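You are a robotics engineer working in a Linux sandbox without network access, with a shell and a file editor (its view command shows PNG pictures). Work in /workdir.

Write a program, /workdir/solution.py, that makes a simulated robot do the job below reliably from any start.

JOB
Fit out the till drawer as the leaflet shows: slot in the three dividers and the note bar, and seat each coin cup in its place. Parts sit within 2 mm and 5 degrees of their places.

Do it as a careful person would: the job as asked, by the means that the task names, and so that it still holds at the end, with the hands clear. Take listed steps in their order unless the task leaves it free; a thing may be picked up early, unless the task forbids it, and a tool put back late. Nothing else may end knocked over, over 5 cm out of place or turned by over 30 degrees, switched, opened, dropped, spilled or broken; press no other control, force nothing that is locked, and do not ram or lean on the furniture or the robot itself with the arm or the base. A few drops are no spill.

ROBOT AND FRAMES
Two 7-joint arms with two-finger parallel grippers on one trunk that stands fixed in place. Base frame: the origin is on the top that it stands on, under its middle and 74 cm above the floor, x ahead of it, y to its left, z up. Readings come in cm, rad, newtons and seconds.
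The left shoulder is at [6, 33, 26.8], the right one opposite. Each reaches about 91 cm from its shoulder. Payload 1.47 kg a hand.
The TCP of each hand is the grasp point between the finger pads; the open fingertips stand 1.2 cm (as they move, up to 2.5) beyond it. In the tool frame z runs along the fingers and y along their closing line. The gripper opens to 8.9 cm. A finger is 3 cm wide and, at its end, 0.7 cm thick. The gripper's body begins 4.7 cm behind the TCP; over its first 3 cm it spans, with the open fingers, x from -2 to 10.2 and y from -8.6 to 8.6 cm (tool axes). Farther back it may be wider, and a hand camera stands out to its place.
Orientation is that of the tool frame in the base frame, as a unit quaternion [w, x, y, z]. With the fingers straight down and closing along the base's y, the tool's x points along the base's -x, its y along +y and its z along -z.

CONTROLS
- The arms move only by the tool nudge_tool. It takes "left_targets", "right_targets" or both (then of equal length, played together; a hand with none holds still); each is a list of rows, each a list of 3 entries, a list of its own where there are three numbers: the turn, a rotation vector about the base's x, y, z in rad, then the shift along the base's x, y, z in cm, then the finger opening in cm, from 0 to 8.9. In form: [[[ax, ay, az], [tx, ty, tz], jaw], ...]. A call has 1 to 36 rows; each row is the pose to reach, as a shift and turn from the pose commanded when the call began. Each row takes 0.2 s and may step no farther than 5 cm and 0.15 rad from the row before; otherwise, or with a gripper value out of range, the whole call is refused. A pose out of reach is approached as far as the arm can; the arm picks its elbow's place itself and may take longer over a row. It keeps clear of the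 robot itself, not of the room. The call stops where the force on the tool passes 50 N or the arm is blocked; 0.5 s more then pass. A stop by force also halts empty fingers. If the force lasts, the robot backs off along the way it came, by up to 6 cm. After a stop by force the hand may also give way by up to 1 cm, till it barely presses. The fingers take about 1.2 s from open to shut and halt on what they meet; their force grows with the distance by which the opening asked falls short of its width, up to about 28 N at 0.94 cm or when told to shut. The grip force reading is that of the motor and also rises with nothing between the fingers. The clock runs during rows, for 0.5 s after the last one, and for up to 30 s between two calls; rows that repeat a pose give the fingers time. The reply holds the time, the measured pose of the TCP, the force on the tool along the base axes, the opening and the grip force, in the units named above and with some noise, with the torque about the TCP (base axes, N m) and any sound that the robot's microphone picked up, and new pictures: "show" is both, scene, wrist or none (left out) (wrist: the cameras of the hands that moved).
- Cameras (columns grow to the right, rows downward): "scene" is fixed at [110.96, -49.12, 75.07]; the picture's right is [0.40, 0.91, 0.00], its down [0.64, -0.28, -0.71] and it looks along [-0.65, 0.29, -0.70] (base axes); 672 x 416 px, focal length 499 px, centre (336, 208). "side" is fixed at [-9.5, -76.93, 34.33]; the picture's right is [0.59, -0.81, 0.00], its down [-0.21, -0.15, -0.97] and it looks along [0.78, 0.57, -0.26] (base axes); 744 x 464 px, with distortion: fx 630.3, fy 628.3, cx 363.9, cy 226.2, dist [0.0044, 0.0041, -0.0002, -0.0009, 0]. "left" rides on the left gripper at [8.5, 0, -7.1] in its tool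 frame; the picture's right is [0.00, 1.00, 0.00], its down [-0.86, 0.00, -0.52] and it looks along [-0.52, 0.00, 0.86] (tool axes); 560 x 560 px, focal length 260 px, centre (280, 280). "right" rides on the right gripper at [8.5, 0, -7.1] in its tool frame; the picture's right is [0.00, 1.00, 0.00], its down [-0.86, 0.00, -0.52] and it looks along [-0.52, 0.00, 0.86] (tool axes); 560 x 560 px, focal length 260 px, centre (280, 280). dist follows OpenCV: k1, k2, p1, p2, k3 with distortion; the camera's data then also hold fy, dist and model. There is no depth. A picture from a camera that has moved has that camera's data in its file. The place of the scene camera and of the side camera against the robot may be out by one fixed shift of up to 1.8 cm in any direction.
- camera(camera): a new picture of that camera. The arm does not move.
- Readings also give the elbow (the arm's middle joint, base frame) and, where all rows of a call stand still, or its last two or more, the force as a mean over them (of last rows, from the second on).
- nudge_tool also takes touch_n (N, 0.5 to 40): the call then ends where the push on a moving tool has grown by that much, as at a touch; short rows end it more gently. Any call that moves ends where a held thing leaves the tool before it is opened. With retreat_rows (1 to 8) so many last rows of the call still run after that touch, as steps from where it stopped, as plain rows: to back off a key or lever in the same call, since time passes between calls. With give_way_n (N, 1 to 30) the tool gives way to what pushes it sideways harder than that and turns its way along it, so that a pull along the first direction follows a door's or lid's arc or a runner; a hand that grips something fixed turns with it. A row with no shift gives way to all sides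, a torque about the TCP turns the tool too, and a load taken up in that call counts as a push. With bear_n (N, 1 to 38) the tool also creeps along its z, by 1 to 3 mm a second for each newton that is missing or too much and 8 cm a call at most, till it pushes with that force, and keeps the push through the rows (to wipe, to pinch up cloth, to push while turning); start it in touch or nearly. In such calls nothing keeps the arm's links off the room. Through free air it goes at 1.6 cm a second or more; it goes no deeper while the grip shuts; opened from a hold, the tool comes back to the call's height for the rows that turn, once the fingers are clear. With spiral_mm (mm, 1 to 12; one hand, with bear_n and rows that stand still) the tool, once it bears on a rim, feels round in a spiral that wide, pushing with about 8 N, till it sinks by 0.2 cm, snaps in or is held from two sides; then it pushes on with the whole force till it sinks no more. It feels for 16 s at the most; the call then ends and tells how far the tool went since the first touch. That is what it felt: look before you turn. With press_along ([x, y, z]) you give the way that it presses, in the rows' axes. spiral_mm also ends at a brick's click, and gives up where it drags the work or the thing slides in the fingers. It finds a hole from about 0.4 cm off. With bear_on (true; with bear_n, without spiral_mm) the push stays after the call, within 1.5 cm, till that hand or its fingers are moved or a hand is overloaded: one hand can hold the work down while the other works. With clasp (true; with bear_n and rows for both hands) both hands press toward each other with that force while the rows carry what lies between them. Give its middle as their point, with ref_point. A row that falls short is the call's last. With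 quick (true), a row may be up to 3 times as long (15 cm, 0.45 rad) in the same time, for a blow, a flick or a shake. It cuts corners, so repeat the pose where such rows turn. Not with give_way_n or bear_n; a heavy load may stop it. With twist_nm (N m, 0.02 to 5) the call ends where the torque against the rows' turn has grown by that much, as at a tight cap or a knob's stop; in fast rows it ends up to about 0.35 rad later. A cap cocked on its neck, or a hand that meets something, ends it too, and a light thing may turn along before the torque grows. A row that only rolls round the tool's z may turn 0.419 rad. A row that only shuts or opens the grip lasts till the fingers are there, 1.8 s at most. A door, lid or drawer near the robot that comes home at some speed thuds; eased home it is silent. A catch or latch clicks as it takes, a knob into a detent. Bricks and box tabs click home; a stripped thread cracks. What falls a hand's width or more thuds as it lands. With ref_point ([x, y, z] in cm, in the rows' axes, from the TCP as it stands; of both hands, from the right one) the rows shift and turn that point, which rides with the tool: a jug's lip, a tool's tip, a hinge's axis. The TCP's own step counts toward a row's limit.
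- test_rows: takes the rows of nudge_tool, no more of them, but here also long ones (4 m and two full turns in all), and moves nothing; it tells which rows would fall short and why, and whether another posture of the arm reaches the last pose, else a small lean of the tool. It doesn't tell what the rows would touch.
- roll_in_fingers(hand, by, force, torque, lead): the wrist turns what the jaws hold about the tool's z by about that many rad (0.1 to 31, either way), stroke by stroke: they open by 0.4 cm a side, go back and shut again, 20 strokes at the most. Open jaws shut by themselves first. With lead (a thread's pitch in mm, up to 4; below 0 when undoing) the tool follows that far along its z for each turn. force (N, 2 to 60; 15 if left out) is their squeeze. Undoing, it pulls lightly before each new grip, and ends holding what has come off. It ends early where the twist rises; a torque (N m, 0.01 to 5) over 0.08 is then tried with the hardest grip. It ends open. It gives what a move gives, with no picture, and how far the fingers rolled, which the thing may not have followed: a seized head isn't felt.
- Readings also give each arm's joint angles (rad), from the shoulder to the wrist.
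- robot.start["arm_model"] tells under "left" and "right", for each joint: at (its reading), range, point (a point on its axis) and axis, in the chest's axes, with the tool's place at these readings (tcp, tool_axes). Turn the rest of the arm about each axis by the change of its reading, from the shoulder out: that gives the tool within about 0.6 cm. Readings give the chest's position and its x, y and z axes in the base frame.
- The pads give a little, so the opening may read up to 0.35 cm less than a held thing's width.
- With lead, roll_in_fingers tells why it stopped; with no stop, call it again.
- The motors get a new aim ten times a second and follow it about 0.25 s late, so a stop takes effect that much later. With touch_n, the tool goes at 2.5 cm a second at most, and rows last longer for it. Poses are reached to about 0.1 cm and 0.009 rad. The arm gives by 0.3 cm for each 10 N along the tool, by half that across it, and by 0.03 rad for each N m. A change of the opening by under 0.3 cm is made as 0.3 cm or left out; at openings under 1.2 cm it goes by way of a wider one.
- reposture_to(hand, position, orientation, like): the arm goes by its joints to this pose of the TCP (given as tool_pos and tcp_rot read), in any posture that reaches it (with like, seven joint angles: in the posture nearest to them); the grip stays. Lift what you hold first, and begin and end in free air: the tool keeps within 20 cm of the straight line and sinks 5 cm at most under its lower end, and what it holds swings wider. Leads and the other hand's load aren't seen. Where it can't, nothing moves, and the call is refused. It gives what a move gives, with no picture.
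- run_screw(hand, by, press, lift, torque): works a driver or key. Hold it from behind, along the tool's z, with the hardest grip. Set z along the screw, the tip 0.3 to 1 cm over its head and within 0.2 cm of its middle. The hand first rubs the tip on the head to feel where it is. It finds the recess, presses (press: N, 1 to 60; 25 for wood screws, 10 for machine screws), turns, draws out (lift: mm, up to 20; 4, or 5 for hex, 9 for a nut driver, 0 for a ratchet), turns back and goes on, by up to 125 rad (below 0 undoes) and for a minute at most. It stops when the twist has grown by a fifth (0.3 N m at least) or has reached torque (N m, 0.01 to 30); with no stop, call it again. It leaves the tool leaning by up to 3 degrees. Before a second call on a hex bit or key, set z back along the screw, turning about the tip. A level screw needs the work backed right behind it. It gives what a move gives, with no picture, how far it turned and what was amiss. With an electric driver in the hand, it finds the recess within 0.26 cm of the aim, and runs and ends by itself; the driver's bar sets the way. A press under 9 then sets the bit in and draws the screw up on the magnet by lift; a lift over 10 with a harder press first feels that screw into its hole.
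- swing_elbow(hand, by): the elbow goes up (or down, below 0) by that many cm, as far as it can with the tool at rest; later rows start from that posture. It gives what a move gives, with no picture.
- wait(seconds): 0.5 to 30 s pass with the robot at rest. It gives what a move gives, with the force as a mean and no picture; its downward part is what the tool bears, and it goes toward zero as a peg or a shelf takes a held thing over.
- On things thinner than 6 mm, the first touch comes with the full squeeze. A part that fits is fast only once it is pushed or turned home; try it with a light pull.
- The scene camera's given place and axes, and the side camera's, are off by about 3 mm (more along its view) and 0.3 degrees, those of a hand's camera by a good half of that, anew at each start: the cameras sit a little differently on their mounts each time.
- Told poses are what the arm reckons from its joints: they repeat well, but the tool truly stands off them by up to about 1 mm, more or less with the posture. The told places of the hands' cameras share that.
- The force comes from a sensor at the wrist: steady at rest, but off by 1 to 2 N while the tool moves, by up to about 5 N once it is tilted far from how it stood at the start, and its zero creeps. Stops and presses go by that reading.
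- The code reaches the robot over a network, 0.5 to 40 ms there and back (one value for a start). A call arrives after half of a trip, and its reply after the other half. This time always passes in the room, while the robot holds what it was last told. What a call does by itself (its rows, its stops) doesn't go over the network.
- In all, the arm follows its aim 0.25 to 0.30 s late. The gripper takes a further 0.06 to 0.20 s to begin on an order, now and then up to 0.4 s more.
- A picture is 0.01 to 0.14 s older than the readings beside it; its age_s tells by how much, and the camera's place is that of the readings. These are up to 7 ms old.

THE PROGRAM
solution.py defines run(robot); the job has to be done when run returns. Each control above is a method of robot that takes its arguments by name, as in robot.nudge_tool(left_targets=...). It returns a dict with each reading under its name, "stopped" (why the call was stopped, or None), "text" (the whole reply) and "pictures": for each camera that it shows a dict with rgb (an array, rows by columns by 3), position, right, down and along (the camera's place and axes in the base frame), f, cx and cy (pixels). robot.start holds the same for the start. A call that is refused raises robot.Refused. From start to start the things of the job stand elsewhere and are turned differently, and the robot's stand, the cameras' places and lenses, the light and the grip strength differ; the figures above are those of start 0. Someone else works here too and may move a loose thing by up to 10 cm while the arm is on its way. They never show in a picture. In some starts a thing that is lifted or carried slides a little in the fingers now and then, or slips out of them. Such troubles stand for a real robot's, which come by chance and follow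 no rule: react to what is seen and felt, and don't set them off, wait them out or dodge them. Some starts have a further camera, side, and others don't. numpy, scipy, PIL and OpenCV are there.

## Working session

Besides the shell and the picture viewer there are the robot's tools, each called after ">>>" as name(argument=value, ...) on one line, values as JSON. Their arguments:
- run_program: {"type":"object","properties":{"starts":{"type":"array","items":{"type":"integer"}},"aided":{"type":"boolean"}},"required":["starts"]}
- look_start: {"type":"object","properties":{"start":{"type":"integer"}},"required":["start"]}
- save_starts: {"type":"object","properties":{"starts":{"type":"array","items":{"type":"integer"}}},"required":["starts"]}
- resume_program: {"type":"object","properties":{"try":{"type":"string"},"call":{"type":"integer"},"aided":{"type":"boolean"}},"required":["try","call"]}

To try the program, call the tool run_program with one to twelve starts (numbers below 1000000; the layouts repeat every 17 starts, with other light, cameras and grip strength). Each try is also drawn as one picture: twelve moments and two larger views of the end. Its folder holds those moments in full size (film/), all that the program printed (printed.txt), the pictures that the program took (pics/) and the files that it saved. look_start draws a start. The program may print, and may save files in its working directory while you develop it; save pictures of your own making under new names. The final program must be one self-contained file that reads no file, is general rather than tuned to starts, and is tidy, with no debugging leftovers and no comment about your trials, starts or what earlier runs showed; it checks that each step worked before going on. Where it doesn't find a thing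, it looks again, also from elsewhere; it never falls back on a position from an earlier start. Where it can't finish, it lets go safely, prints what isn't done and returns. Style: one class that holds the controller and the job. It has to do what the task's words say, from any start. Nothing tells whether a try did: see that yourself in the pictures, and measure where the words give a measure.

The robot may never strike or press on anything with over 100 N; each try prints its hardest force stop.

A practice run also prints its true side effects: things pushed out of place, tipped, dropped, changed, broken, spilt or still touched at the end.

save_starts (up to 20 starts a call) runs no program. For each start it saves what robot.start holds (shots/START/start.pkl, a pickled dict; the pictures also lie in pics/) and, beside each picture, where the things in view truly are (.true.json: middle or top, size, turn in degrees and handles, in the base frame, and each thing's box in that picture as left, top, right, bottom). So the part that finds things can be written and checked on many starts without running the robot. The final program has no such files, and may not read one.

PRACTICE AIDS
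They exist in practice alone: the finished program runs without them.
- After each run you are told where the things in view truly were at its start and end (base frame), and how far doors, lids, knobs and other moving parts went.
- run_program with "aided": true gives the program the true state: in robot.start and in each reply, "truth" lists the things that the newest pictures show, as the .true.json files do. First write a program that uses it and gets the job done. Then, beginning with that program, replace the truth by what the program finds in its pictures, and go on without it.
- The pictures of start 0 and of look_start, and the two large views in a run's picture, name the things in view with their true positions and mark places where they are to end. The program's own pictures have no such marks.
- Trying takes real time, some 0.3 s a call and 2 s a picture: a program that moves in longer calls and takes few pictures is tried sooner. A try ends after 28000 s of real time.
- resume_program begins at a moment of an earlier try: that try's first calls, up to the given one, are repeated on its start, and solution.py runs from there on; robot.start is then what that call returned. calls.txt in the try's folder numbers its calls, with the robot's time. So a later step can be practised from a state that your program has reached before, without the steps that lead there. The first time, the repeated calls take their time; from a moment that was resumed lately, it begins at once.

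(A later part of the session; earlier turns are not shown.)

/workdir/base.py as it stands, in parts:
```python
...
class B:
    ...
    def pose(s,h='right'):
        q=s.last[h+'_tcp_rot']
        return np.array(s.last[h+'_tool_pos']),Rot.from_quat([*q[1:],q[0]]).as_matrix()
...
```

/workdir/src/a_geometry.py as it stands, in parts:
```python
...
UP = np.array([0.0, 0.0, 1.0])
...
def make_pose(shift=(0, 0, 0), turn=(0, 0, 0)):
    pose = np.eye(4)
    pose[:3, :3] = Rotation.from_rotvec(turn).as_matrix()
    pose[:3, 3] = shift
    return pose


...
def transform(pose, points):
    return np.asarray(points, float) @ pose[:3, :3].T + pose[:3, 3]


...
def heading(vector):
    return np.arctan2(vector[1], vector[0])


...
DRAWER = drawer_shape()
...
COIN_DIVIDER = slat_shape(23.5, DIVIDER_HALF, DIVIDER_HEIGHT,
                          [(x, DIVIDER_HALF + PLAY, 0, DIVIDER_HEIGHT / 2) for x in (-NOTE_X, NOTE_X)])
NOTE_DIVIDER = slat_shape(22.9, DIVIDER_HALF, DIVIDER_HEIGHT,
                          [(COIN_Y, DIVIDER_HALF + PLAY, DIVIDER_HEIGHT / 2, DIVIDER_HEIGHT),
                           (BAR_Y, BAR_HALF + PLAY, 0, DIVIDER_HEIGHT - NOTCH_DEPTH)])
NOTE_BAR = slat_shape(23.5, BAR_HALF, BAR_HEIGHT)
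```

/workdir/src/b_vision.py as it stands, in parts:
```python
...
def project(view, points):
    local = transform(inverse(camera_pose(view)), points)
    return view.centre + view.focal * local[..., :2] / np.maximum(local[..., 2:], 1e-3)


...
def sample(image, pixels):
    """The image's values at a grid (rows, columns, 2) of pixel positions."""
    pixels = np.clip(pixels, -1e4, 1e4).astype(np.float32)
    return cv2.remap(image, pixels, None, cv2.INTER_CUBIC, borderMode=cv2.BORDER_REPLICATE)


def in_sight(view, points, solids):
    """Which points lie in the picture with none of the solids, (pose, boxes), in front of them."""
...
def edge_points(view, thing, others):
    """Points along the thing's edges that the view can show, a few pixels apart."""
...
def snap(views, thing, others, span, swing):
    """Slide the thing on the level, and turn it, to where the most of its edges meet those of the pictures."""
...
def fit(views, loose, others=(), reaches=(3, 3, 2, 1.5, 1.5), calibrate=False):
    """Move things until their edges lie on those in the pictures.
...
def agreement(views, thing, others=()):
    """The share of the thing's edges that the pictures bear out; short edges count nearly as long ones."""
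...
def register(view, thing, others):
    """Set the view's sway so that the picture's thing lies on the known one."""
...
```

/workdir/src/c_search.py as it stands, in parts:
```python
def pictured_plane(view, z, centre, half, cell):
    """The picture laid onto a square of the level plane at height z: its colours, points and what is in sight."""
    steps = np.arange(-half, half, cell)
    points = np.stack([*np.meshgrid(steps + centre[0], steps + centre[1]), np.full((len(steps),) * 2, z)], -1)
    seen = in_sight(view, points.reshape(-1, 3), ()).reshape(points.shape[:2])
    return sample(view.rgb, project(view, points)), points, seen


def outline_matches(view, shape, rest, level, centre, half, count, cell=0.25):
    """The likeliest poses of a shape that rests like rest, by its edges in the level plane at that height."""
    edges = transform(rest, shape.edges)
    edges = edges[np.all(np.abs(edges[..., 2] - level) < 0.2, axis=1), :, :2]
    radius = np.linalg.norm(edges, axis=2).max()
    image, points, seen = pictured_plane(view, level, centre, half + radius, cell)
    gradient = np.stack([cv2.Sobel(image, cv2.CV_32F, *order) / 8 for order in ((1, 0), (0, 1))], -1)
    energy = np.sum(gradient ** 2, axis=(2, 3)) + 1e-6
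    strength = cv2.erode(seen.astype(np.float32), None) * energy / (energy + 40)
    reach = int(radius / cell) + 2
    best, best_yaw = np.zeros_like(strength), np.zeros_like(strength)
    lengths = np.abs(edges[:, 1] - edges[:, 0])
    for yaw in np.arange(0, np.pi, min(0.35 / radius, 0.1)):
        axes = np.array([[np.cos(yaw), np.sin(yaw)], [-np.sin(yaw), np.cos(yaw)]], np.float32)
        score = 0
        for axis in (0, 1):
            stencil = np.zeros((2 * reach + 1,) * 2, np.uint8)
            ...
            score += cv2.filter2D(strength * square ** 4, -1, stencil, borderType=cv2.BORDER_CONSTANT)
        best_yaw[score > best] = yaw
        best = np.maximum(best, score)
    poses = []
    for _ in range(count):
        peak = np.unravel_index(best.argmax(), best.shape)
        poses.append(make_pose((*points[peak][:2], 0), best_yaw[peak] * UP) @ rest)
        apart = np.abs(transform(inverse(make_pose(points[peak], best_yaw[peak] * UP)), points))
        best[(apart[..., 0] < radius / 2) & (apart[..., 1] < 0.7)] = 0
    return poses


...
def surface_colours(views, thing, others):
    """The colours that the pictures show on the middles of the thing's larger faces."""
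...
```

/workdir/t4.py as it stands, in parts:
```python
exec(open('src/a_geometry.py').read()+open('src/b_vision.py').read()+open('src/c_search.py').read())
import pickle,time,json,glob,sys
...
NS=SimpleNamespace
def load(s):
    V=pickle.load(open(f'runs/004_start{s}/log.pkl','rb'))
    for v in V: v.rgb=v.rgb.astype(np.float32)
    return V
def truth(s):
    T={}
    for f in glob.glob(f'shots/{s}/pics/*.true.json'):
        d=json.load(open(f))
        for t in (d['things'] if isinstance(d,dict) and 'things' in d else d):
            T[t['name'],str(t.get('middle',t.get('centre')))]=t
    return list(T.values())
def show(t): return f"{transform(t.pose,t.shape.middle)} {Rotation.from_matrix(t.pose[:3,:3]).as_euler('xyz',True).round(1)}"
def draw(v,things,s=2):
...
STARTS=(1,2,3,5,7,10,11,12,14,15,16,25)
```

```bash
cd /workdir; python - <<'E'
s=open('src/c_search.py').read()
s=s.replace('''def pictured_plane(view, z, centre, half, cell):
    """The picture laid onto a square of the level plane at height z: its colours, points and what is in sight."""
    steps = np.arange(-half, half, cell)
    points = np.stack([*np.meshgrid(steps + centre[0], steps + centre[1]), np.full((len(steps),) * 2, z)], -1)
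    seen = in_sight(view, points.reshape(-1, 3), ()).reshape(points.shape[:2])
    return sample(view.rgb, project(view, points)), points, seen


def outline_matches(view, shape, rest, level, centre, half, count, cell=0.25):
    """The likeliest poses of a shape that rests like rest, by its edges in the level plane at that height."""
    edges = transform(rest, shape.edges)
''','''def pictured_plane(view, z, centre, half, cell, known):
    """The picture laid onto a square of the level plane at height z: colours, points, and which are of use.

    Those on the hands and on the edges of known things are of no use in a search.
    """
    steps = np.arange(-half, half, cell)
    points = np.stack([*np.meshgrid(steps + centre[0], steps + centre[1]), np.full((len(steps),) * 2, z)], -1)
    pixels = project(view, points)
    free = np.ones(view.rgb.shape[:2], np.float32)
    for thing in known:
        for pixel in edge_points(view, thing, known).pixels:
            cv2.circle(free, np.int32(pixel.round()).tolist(), 3, 0, -1)
    useful = in_sight(view, points.reshape(-1, 3), ()).reshape(points.shape[:2]) & (sample(free, pixels) > 0.5)
    return sample(view.rgb, pixels), points, useful


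def outline_matches(view, shape, rest, centre, half, known, count, cell=0.25):
    """The likeliest poses of a shape that lies like rest, shifted and turned, by the edges of its top."""
    edges = transform(rest, shape.edges)
    level = edges[..., 2].max()
''')
s=s.replace('''    image, points, seen = pictured_plane(view, level, centre, half + radius, cell)
''','''    image, points, useful = pictured_plane(view, level, centre, half + radius, cell, known)
    image = 100 * np.log(image.clip(0) + 25)
''')
s=s.replace("cv2.erode(seen.astype","cv2.erode(useful.astype")
open('src/c_search.py','w').write(s)
E
cat >> t4.py <<'E'
def calibrated(s):
    V=load(s); D=pickle.load(open('drawers.pkl','rb'))[s]
    d=NS(shape=DRAWER,pose=D[0],ground=0); V[0].mount.pose=D[1]
    lev=make_pose((*d.pose[:2,3],0),heading(d.pose[:3,0])*UP); d.pose=lev
    for w in V[:3]: register(w,d,[])
    fit(V[:3],[(d,[1,1,.02,.001,.001,.1])],calibrate=True)
    pts=transform(d.pose,[(x,y,.6) for x in range(-6,7,2) for y in range(-6,7,2)])
    col=np.median(sample(V[0].rgb,project(V[0],pts)[None])[0],0)
    return V,d,col
E
cat > t5.py <<'E'
exec(open('t4.py').read())
for s in STARTS[:int(sys.argv[1])]:
    V,d,col=calibrated(s); t0=time.time()
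    print('==',s,[(t['name'][:8],t['centre'],t['yaw']) for t in truth(s) if 'divider' in t['name'] and 'board' not in t['name'] or 'bar' in t['name']][:4])
    vs=[V[4],V[3]]; known=[d]
    for name,sh,z in (('coin',COIN_DIVIDER,.6),('note',NOTE_DIVIDER,.6),('note',NOTE_DIVIDER,.6),('bar',NOTE_BAR,2.6)):
        c=[]
        for p in outline_matches(vs[0],sh,make_pose((0,0,z)),(28,-21),14,known,4):
            for k in range(2 if name=='note' else 1):
                t=NS(shape=sh,pose=p@make_pose(turn=k*np.pi*UP),ground=1.9); w=[copy(v) for v in vs]
                snap(w,t,known,.6,.02); fit(w,[(t,[.5,.5,.1,.02,.005,.05])],known)
                c.append((agreement(w,t,known),t,np.median(surface_colours(w,t,known),0)/col))
        c.sort(key=lambda x:-x[0])
        print(name,show(c[0][1]),' | '.join(f"{a:.2f} {m}" for a,t,m in c[:3]))
        known.append(c[0][1])
    print(time.time()-t0)
E
python t5.py 12 2>&1 | cut -c1-220
```

```text
== 1 [('walnut c', [27.0, -23.1, 2.9], 98.0), ('birch no', [22.8, -23.7, 2.9], 98.0), ('birch no', [31.3, -22.5, 2.9], -82.0), ('walnut n', [35.7, -21.9, 3.5], 98.0)]
coin [ 26.96 -22.95   2.66] [-0.2 -0.2 97.7] 0.77 [0.21 0.13 0.1 ] | 0.69 [0.46 0.38 0.33] | 0.61 [0.44 0.37 0.33]
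note [ 31.27 -22.33   2.76] [ -0.2  -0.  -82.3] 0.94 [0.45 0.37 0.32] | 0.93 [0.45 0.37 0.33] | 0.76 [0.44 0.37 0.33]
note [ 22.74 -23.51   2.73] [ 0.3 -0.2 97.8] 0.93 [0.45 0.37 0.33] | 0.76 [0.44 0.37 0.33] | 0.29 [0.51 0.39 0.29]
bar [ 37.66 -21.42   3.49] [ 4.1 -0.  97.7] 0.59 [0.69 0.53 0.43] | 0.22 [0.45 0.49 0.57] | 0.20 [0.45 0.49 0.56]
5.7111287117004395
== 2 [('walnut c', [27.5, -23.3, 2.9], 94.0), ('birch no', [23.2, -23.6, 2.9], 94.0), ('birch no', [31.8, -23.0, 2.9], -86.0), ('walnut n', [36.2, -22.7, 3.5], 94.0)]
coin [ 27.44 -23.32   2.67] [-0.6 -0.1 93.7] 0.76 [0.24 0.17 0.13] | 0.70 [0.42 0.37 0.33] | 0.62 [0.4  0.35 0.31]
note [ 23.17 -23.6    2.71] [ 0.4 -0.2 93.7] 0.95 [0.41 0.36 0.32] | 0.94 [0.39 0.34 0.3 ] | 0.87 [0.39 0.34 0.3 ]
note [ 31.78 -23.03   2.7 ] [ -0.1  -0.1 -86.3] 0.94 [0.39 0.34 0.3 ] | 0.87 [0.39 0.34 0.3 ] | 0.67 [0.41 0.36 0.32]
bar [ 36.2  -22.68   3.5 ] [-0.7  0.1 93.7] 0.95 [0.42 0.34 0.29] | 0.58 [0.7  0.58 0.44] | 0.20 [0.44 0.51 0.57]
5.726517200469971
== 3 [('walnut c', [24.9, -19.7, 2.9], 107.0), ('birch no', [20.8, -21.0, 2.9], 107.0), ('birch no', [29.0, -18.5, 2.9], -73.0), ('walnut n', [33.2, -17.2, 3.5], 107.0)]
coin [ 24.78 -19.67   2.76] [  0.1  -0.2 106.9] 0.85 [0.21 0.14 0.1 ] | 0.85 [0.21 0.14 0.1 ] | 0.69 [0.45 0.38 0.33]
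note [ 20.71 -20.92   2.81] [  0.6  -0.1 106.9] 0.92 [0.45 0.39 0.35] | 0.91 [0.44 0.38 0.34] | 0.71 [0.44 0.37 0.33]
note [ 28.95 -18.43   2.79] [ -0.5  -0.1 -73.1] 0.91 [0.44 0.38 0.34] | 0.71 [0.44 0.37 0.33] | 0.69 [0.44 0.38 0.33]
bar [ 33.18 -17.12   3.44] [ -0.4   0.1 106.9] 0.96 [0.45 0.36 0.32] | 0.58 [0.76 0.63 0.52] | 0.21 [0.4  0.47 0.54]
5.568549871444702
== 5 [('walnut c', [27.4, -20.3, 2.9], 87.0), ('birch no', [23.1, -20.1, 2.9], 87.0), ('birch no', [31.7, -20.6, 2.9], -93.0), ('walnut n', [36.1, -20.8, 3.5], 87.0)]
coin [ 27.34 -20.26   2.78] [-0.1 -0.1 86.8] 0.68 [0.25 0.18 0.13] | 0.67 [0.24 0.16 0.12] | 0.64 [0.42 0.36 0.32]
note [ 23.01 -19.96   2.74] [ 0.2 -0.  86.6] 0.94 [0.41 0.35 0.32] | 0.93 [0.41 0.35 0.31] | 0.72 [0.42 0.36 0.32]
note [ 31.62 -20.47   2.73] [ -0.1  -0.  -93.5] 0.93 [0.41 0.35 0.31] | 0.72 [0.42 0.36 0.32] | 0.57 [0.42 0.39 0.34]
bar [ 36.04 -20.73   3.51] [-0.3  0.2 86.5] 0.95 [0.41 0.33 0.3 ] | 0.41 [0.48 0.44 0.42] | 0.40 [0.71 0.6  0.45]
5.757036924362183
== 7 [('walnut c', [25.8, -21.8, 2.9], 107.0), ('birch no', [21.7, -23.0, 2.9], 107.0), ('birch no', [29.9, -20.5, 2.9], -73.0), ('walnut n', [34.1, -19.2, 3.5], 107.0)]
coin [ 25.8  -21.79   2.64] [ -0.5  -0.3 107.2] 0.83 [0.27 0.2  0.13] | 0.60 [0.44 0.38 0.34] | 0.59 [0.43 0.37 0.34]
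note [ 21.72 -23.03   2.67] [  0.   -0.1 107.2] 0.96 [0.39 0.35 0.31] | 0.92 [0.42 0.37 0.33] | 0.72 [0.39 0.34 0.31]
note [ 29.93 -20.48   2.72] [ -0.5  -0.1 -72.8] 0.92 [0.42 0.37 0.33] | 0.68 [0.42 0.37 0.33] | 0.63 [0.42 0.38 0.33]
bar [ 34.17 -19.19   3.38] [ -0.6   0.2 107.2] 0.96 [0.36 0.29 0.24] | 0.58 [0.66 0.55 0.43] | 0.37 [0.5  0.47 0.46]
6.875773191452026
== 10 [('walnut c', [27.2, -21.0, 2.9], 82.0), ('birch no', [23.0, -20.4, 2.9], 82.0), ('birch no', [31.5, -21.6, 2.9], -98.0), ('walnut n', [35.8, -22.3, 3.5], 82.0)]
coin [ 27.1  -21.03   2.74] [-0.1 -0.1 81.9] 0.70 [0.24 0.18 0.13] | 0.69 [0.45 0.39 0.35] | 0.65 [0.46 0.41 0.37]
note [ 22.87 -20.45   2.75] [ 0.1 -0.1 81.9] 0.93 [0.42 0.37 0.32] | 0.89 [0.45 0.39 0.35] | 0.76 [0.46 0.41 0.36]
note [ 31.41 -21.66   2.76] [ -0.2  -0.1 -98.1] 0.89 [0.45 0.39 0.35] | 0.76 [0.46 0.41 0.36] | 0.62 [0.45 0.42 0.37]
bar [ 37.73 -22.44   3.46] [ 1.4  0.  81.8] 0.41 [0.72 0.59 0.46] | 0.19 [0.35 0.41 0.44] | 0.17 [0.5  0.58 0.67]
6.8920111656188965
== 11 [('walnut c', [26.4, -21.9, 2.9], 93.0), ('birch no', [22.1, -22.1, 2.9], 93.0), ('birch no', [30.7, -21.7, 2.9], -87.0), ('walnut n', [35.1, -21.5, 3.5], 93.0)]
coin [ 26.38 -21.82   2.65] [-0.9 -0.4 92.2] 0.86 [0.29 0.23 0.17] | 0.63 [0.47 0.43 0.38] | 0.36 [0.78 0.68 0.55]
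note [ 22.07 -22.01   2.75] [ 0.2  0.  92.5] 0.95 [0.41 0.37 0.33] | 0.89 [0.46 0.41 0.37] | 0.72 [0.48 0.43 0.38]
note [ 30.69 -21.64   2.76] [ -0.1   0.1 -87.6] 0.89 [0.46 0.41 0.37] | 0.72 [0.48 0.43 0.38] | 0.51 [0.47 0.44 0.4 ]
bar [ 35.09 -21.41   3.47] [-0.5  0.1 92.4] 0.91 [0.41 0.34 0.29] | 0.36 [0.51 0.42 0.35] | 0.20 [0.27 0.31 0.33]
6.843564033508301
== 12 [('walnut c', [26.3, -22.5, 2.9], 85.0), ('birch no', [22.0, -22.2, 2.9], 85.0), ('birch no', [30.6, -22.9, 2.9], -95.0), ('walnut n', [35.0, -23.2, 3.5], 85.0)]
coin [ 26.26 -22.55   2.67] [-1.  -0.2 85.2] 0.81 [0.3  0.22 0.16] | 0.68 [0.5  0.42 0.36] | 0.60 [0.53 0.45 0.4 ]
note [ 30.57 -22.9    2.7 ] [  0.1  -0.2 -94.6] 0.93 [0.5  0.42 0.35] | 0.92 [0.52 0.45 0.4 ] | 0.76 [0.51 0.43 0.37]
note [ 21.97 -22.2    2.75] [ 0.4 -0.1 85.4] 0.92 [0.52 0.45 0.4 ] | 0.68 [0.52 0.45 0.4 ] | 0.29 [0.6  0.47 0.35]
bar [ 34.97 -23.26   3.39] [-0.3 -0.  85.4] 0.94 [0.48 0.39 0.33] | 0.30 [0.85 0.69 0.51] | 0.19 [0.5  0.57 0.64]
6.196221113204956
== 14 [('walnut c', [27.3, -22.6, 2.9], 96.0), ('birch no', [23.0, -23.0, 2.9], 96.0), ('birch no', [31.5, -22.1, 2.9], -84.0), ('walnut n', [35.9, -21.7, 3.5], 96.0)]
coin [ 27.12 -22.49   2.68] [-0.5 -0.2 96. ] 0.75 [0.25 0.17 0.12] | 0.64 [0.46 0.4  0.36] | 0.64 [0.48 0.43 0.38]
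note [ 31.45 -22.02   2.77] [ -0.2  -0.1 -84.1] 0.96 [0.46 0.4  0.35] | 0.94 [0.47 0.42 0.37] | 0.76 [0.47 0.42 0.37]
note [ 22.88 -22.93   2.74] [ 0.2 -0.1 95.9] 0.94 [0.47 0.42 0.37] | 0.76 [0.47 0.42 0.37] | 0.30 [0.57 0.47 0.35]
bar [ 37.83 -21.33   3.48] [ 4.1  0.  95.9] 0.57 [0.77 0.62 0.48] | 0.19 [0.47 0.54 0.61] | 0.18 [0.47 0.55 0.63]
6.548752546310425
== 15 [('walnut c', [25.8, -24.7, 2.9], 92.0), ('birch no', [21.5, -24.8, 2.9], 92.0), ('birch no', [30.1, -24.5, 2.9], -88.0), ('walnut n', [34.5, -24.3, 3.5], 92.0)]
coin [ 25.68 -24.62   2.64] [ 0.2 -0.4 91.9] 0.81 [0.25 0.18 0.13] | 0.62 [0.4  0.35 0.31] | 0.60 [0.45 0.39 0.33]
note [ 21.42 -24.75   2.71] [ 0.1 -0.2 92.1] 0.92 [0.41 0.35 0.31] | 0.89 [0.43 0.37 0.31] | 0.76 [0.45 0.38 0.33]
note [ 30.02 -24.44   2.71] [ -0.5   0.  -87.9] 0.89 [0.43 0.37 0.31] | 0.76 [0.45 0.38 0.33] | 0.70 [0.47 0.4  0.34]
bar [ 34.44 -24.27   3.35] [-0.3  0.1 92.1] 0.95 [0.4  0.33 0.28] | 0.57 [0.62 0.48 0.37] | 0.44 [0.47 0.36 0.27]
6.619687080383301
== 16 [('walnut c', [26.4, -21.8, 2.9], 91.0), ('birch no', [22.1, -21.9, 2.9], 91.0), ('birch no', [30.7, -21.8, 2.9], -89.0), ('walnut n', [35.1, -21.7, 3.5], 91.0)]
coin [ 26.43 -21.83   2.62] [-0.4 -0.2 90.3] 0.86 [0.29 0.22 0.17] | 0.64 [0.47 0.41 0.36] | 0.62 [0.44 0.39 0.34]
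note [ 30.79 -21.78   2.79] [  0.2  -0.  -89.7] 0.94 [0.44 0.38 0.34] | 0.93 [0.44 0.37 0.33] | 0.91 [0.45 0.39 0.35]
note [ 22.16 -21.85   2.73] [ 0.4  0.1 90.5] 0.91 [0.45 0.39 0.35] | 0.73 [0.44 0.39 0.34] | 0.29 [0.35 0.35 0.36]
bar [ 35.19 -21.72   3.47] [-0.5  0.2 90.4] 0.94 [0.42 0.36 0.31] | 0.45 [0.6  0.49 0.42] | 0.21 [0.45 0.52 0.61]
5.84601092338562
== 25 []
coin [ 21.25 -22.76   2.73] [-0.7 -0.2 89.1] 0.81 [0.23 0.15 0.09] | 0.69 [0.52 0.46 0.41] | 0.37 [0.6  0.47 0.33]
note [ 25.58 -22.8    2.79] [ -0.8  -0.1 -90.8] 0.93 [0.51 0.44 0.39] | 0.72 [0.51 0.43 0.37] | 0.51 [0.54 0.42 0.33]
note [ 31.09 -22.88   2.65] [  2.2   0.  -90.8] 0.51 [0.54 0.42 0.33] | 0.50 [0.52 0.41 0.31] | 0.44 [0.5  0.41 0.33]
bar [ 32.8  -22.71   3.53] [ 1.1 -0.1 89.2] 0.45 [0.59 0.5  0.44] | 0.24 [0.46 0.54 0.61] | 0.17 [0.46 0.55 0.63]
5.627684593200684
```

```bash
cd /workdir; sed -i 's|best\[(apart\[..., 0\] < radius / 2) & (apart\[..., 1\] < 0.7)\] = 0|best[(apart[..., 0] < radius) \& (apart[..., 1] < 0.7)] = 0|' src/c_search.py; cat > t5.py <<'E'
exec(open('t4.py').read())
ims=[]
for s in (1,5,10,14,25):
    V,d,col=calibrated(s); t0=time.time()
    vs=[V[4],V[3]]; known=[d]
    for name,sh,z in (('note',NOTE_DIVIDER,.6),('note',NOTE_DIVIDER,.6),('coin',COIN_DIVIDER,.6),('bar',NOTE_BAR,2.6)):
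        c=[]
        for i,p in enumerate([p for v in vs for p in outline_matches(v,sh,make_pose((0,0,z)),(28,-21),14,known,6)]):
            for k in range(2 if name=='note' else 1):
                t=NS(shape=sh,pose=p@make_pose(turn=k*np.pi*UP),ground=1.9); w=[copy(v) for v in vs]
                snap(w,t,known,.6,.02); fit(w,[(t,[.5,.5,.1,.02,.005,.05])],known)
                c.append((agreement(w,t,known),t,i))
        c.sort(key=lambda x:-x[0])
        print(s,name,show(c[0][1]),' | '.join(f"{a:.2f} {m}" for a,t,m in c[:5]))
        known.append(c[0][1])
    print(time.time()-t0)
    if s in(5,25):
        fit(vs,[(t,[.5,.5,.1,.02,.005,.05]) for t in known[1:]],known)
        ims.append(np.hstack([draw(vs[0],known)[150:700,200:1000],draw(vs[1],known)[50:700,200:850][:550]]))
cv2.imwrite('v/a.png',np.vstack(ims))
E
python t5.py 12 2>&1 | cut -c1-220
```

```text
1 note [ 31.27 -22.33   2.76] [ -0.2  -0.  -82.3] 0.94 1 | 0.94 8 | 0.93 2 | 0.93 6 | 0.76 2
1 note [ 22.74 -23.51   2.73] [ 0.3 -0.2 97.8] 0.93 1 | 0.93 6 | 0.76 1 | 0.76 6 | 0.69 9
1 coin [ 26.96 -22.95   2.66] [-0.2 -0.2 97.7] 0.77 0 | 0.77 7 | 0.48 1 | 0.39 9 | 0.37 6
1 bar [ 35.66 -21.77   3.39] [-0.8  0.1 97.7] 0.93 6 | 0.93 5 | 0.59 0 | 0.45 7 | 0.39 3
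9.59342908859253
5 note [ 23.01 -19.96   2.74] [ 0.2 -0.  86.6] 0.94 2 | 0.94 6 | 0.93 1 | 0.72 1 | 0.71 2
5 note [ 31.62 -20.47   2.73] [ -0.1  -0.  -93.5] 0.93 1 | 0.72 1 | 0.61 7 | 0.60 0 | 0.59 9
5 coin [ 27.34 -20.26   2.78] [-0.1 -0.1 86.8] 0.68 1 | 0.67 0 | 0.46 6 | 0.43 3 | 0.43 8
5 bar [ 36.04 -20.71   3.45] [-0.3  0.  86.5] 0.96 6 | 0.95 2 | 0.51 7 | 0.41 3 | 0.40 0
11.674739837646484
10 note [ 22.87 -20.45   2.75] [ 0.1 -0.1 81.9] 0.93 2 | 0.93 7 | 0.90 6 | 0.89 0 | 0.76 6
10 note [ 31.41 -21.65   2.77] [ -0.3  -0.1 -98.1] 0.90 6 | 0.89 0 | 0.76 6 | 0.76 0 | 0.59 10
10 coin [ 27.1  -21.03   2.74] [-0.1 -0.1 81.9] 0.70 0 | 0.70 9 | 0.38 1 | 0.32 11 | 0.31 6
10 bar [ 35.8  -22.23   3.54] [-0.2  0.1 81.8] 0.94 5 | 0.94 7 | 0.51 6 | 0.41 0 | 0.33 10
12.44296932220459
14 note [ 31.45 -22.02   2.77] [ -0.2  -0.1 -84.1] 0.96 1 | 0.94 2 | 0.94 6 | 0.76 2 | 0.76 6
14 note [ 22.88 -22.93   2.74] [ 0.2 -0.1 95.9] 0.94 1 | 0.94 6 | 0.76 1 | 0.76 6 | 0.63 11
14 coin [ 27.12 -22.49   2.68] [-0.5 -0.2 96. ] 0.75 0 | 0.74 8 | 0.40 1 | 0.36 9 | 0.33 5
14 bar [ 35.89 -21.55   3.47] [-0.5 -0.1 96.1] 0.95 6 | 0.95 5 | 0.57 0 | 0.44 3 | 0.36 7
10.887573957443237
25 note [ 16.96 -22.69   2.79] [ 0.4 -0.1 89.2] 0.95 6 | 0.93 0 | 0.72 0 | 0.71 10 | 0.67 6
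25 note [ 25.58 -22.8    2.79] [ -0.8  -0.1 -90.8] 0.93 0 | 0.72 0 | 0.65 8 | 0.63 8 | 0.58 3
25 coin [ 21.27 -22.76   2.7 ] [-0.6 -0.1 89.3] 0.84 7 | 0.81 2 | 0.81 6 | 0.37 0 | 0.37 9
25 bar [ 30.   -22.88   3.41] [ 0.8  0.1 89.2] 0.89 1 | 0.68 10 | 0.46 9 | 0.45 2 | 0.38 0
13.142306089401245
```

View /workdir/v/a.png

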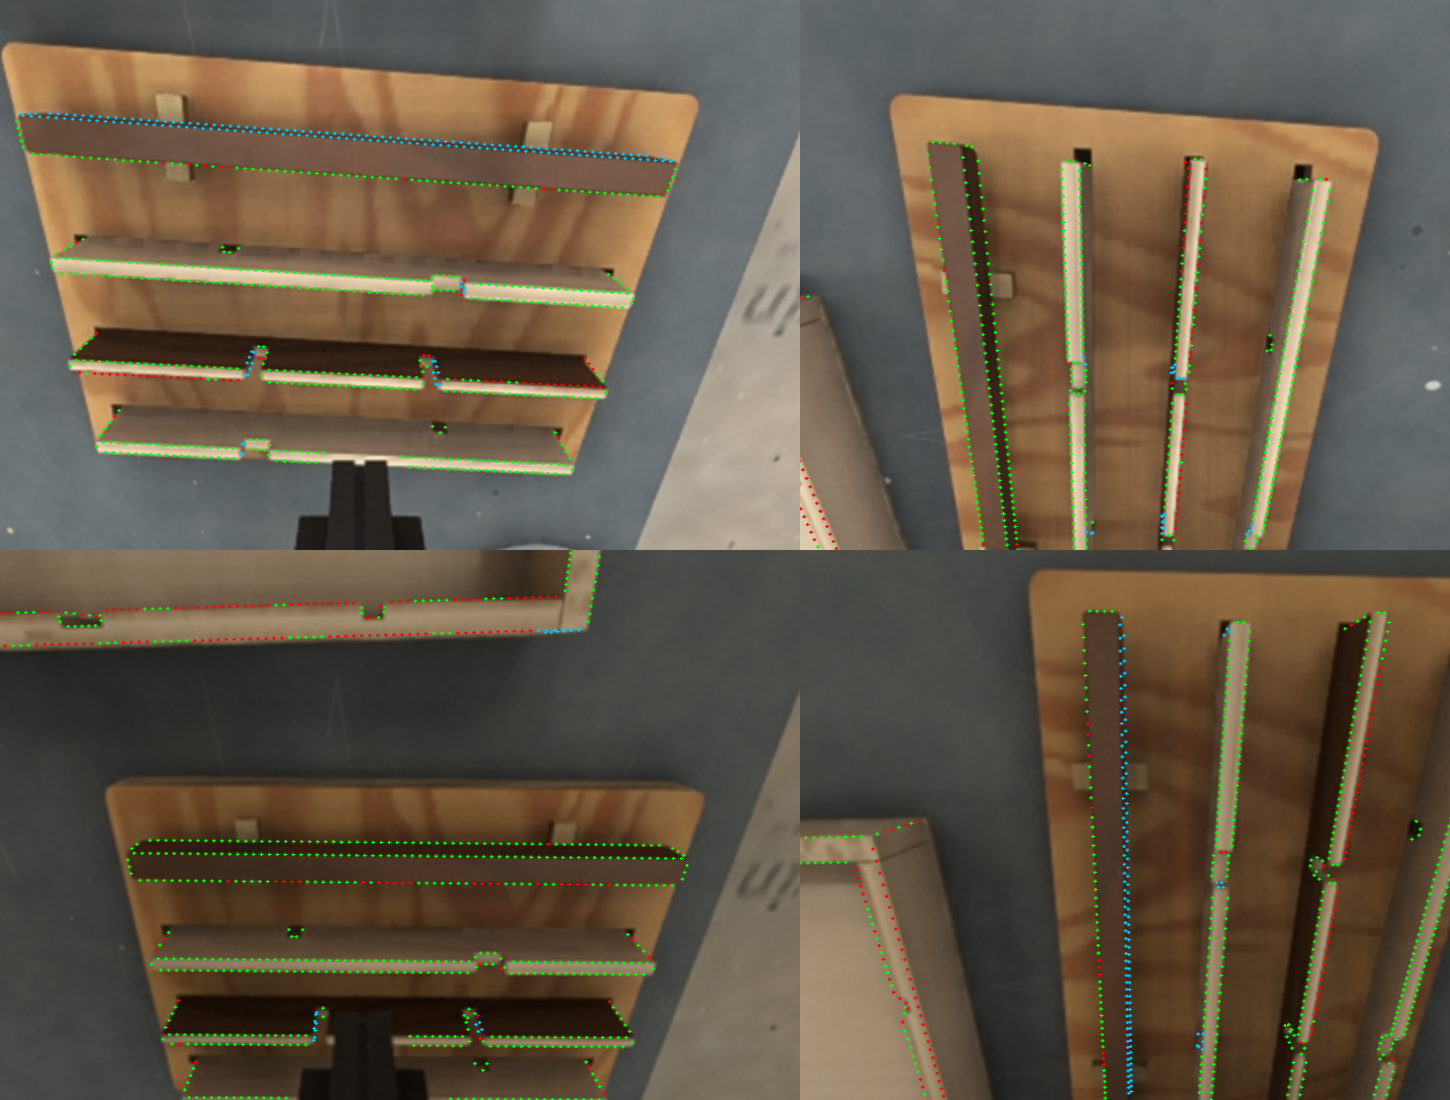

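```bash
cd /workdir; cat runs/003_start0/calls.txt | cut -c1-100 | tail -32 | grep -n camera | wc -l; python - <<'E'
import pickle,cv2,numpy as np
L=[list(x['pictures'].values())[0] for x in pickle.load(open('runs/003_start0/log.pkl','rb'))]
for i,p in enumerate(L): print(i,p['position'],p['along'])
ims=[np.asarray(p['rgb'])[:,:,::-1] for p in L[-6:]]
cv2.imwrite('v/a.jpg',np.vstack([np.hstack(ims[:3]),np.hstack(ims[3:])]),[1,92])
E
```

```text
14
0 [ 56.54 -30.08  38.95] [-0.5156  0.001  -0.8568]
1 [ 56.53 -30.1   38.94] [-0.5156  0.0017 -0.8568]
2 [ 66.07 -18.05  31.79] [-5.202e-01  3.000e-04 -8.540e-01]
3 [ 63.   -17.1   21.78] [-5.208e-01  3.000e-04 -8.538e-01]
4 [55.03 -8.07 21.86] [ 0.0027 -0.5188 -0.8549]
5 [ 63.07 -17.1   21.8 ] [-0.5201  0.0018 -0.8542]
6 [ 55.07 -26.1   21.82] [-0.0041  0.5195 -0.8545]
7 [ 48.   -24.14  21.83] [ 0.3629  0.374  -0.8535]
8 [ 63.97 -30.18  29.85] [ 0.3639  0.3721 -0.8538]
9 [ 72.05 -30.06  23.86] [-7.000e-04  5.199e-01 -8.543e-01]
10 [ 29.02 -30.11  25.8 ] [-5.000e-04  5.201e-01 -8.541e-01]
11 [ 38.01 -21.02  23.87] [-0.5201 -0.0039 -0.8541]
12 [ 27.91 -30.44  16.86] [-0.0596  0.519  -0.8527]
13 [ 27.95 -30.37  11.25] [-0.0603  0.5188 -0.8528]
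14 [ 27.95 -30.37  11.24] [-0.0597  0.519  -0.8527]
15 [110.96 -49.12  75.07] [-0.6527  0.2881 -0.7007]
16 [ -9.5  -76.93  34.33] [ 0.7826  0.5661 -0.259 ]
17 [ 27.98 -30.36  17.97] [-0.0595  0.5192 -0.8526]
18 [ 63.35 -22.36  17.31] [-0.5155  0.0063 -0.8569]
19 [110.96 -49.12  75.07] [-0.6527  0.2881 -0.7007]
20 [ -9.5  -76.93  34.33] [ 0.7826  0.5661 -0.259 ]
21 [ 63.3  -21.25  16.2 ] [-0.5178  0.0074 -0.8555]
22 [ 54.72 -25.56  17.99] [ 0.0068  0.5199 -0.8542]Traceback (most recent call last):
  File "<stdin>", line 5, in <module>
    return _nx.concatenate(arrs, 1, dtype=dtype, casting=casting)
           ~~~~~~~~~~~~~~~^^^^^^^^^^^^^^^^^^^^^^^^^^^^^^^^^^^^^^^
ValueError: all the input array dimensions except for the concatenation axis must match exactly, but along dimension 0, the array at index 0 has size 560 and the array at index 2 has size 416
```

View /workdir/v/a.jpg

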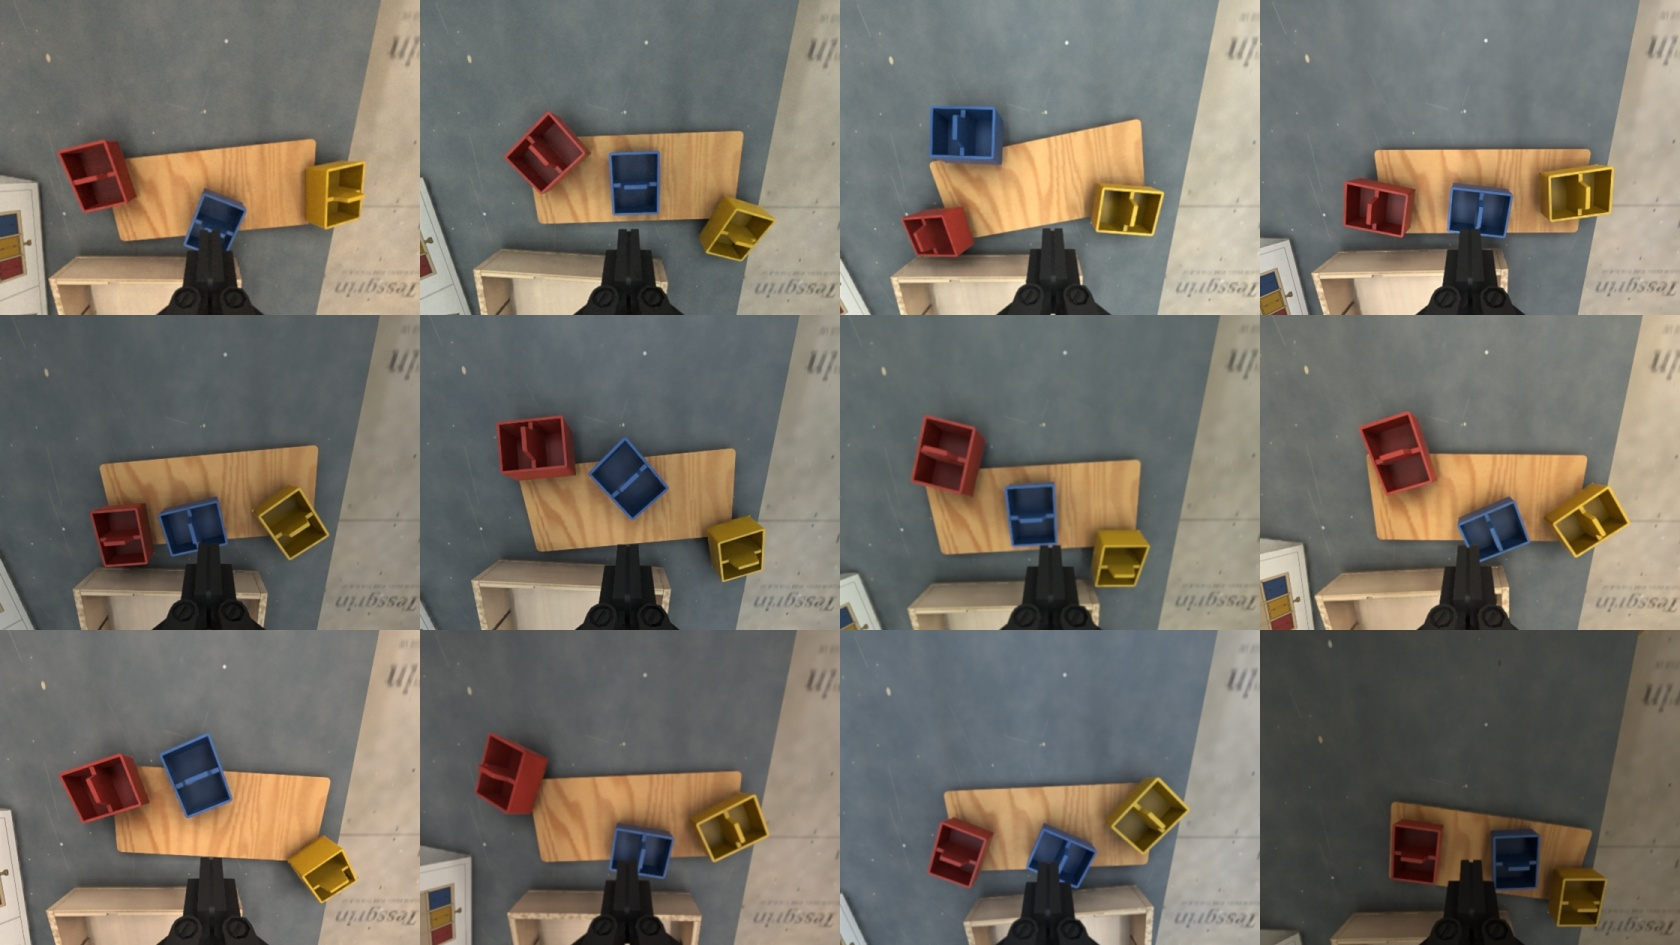

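```bash
cd /workdir; python - <<'E'
import pickle,cv2,numpy as np
L=[list(x['pictures'].values())[0] for x in pickle.load(open('runs/003_start0/log.pkl','rb'))]
ims=[np.asarray(L[i]['rgb'])[:400,:,::-1] for i in (12,14,21)]
z=[cv2.resize(a[60:260,210:350],None,fx=4,fy=4,interpolation=cv2.INTER_CUBIC)[200:700] for a in ims]
cv2.imwrite('v/a.jpg',np.vstack([np.hstack(ims),np.hstack(z)]),[1,92])
for i in (14,21): print(np.asarray(L[i]['rgb'])[100,262:298,0])
E
```

```text
[ 89  88  89  88  88  85  64  63  75 104 168 167 165 166 164 165 168 171
 174 177 180 183 185 188 192 195 197 198 197 197 201 202 135  80  63  69]
[144 143 144 145 149 140  74  59  81 118 165 165 162 163 164 165 169 171
 174 178 180 183 185 188 191 193 195 193 192 193 197 185 104  67  64  91]
```

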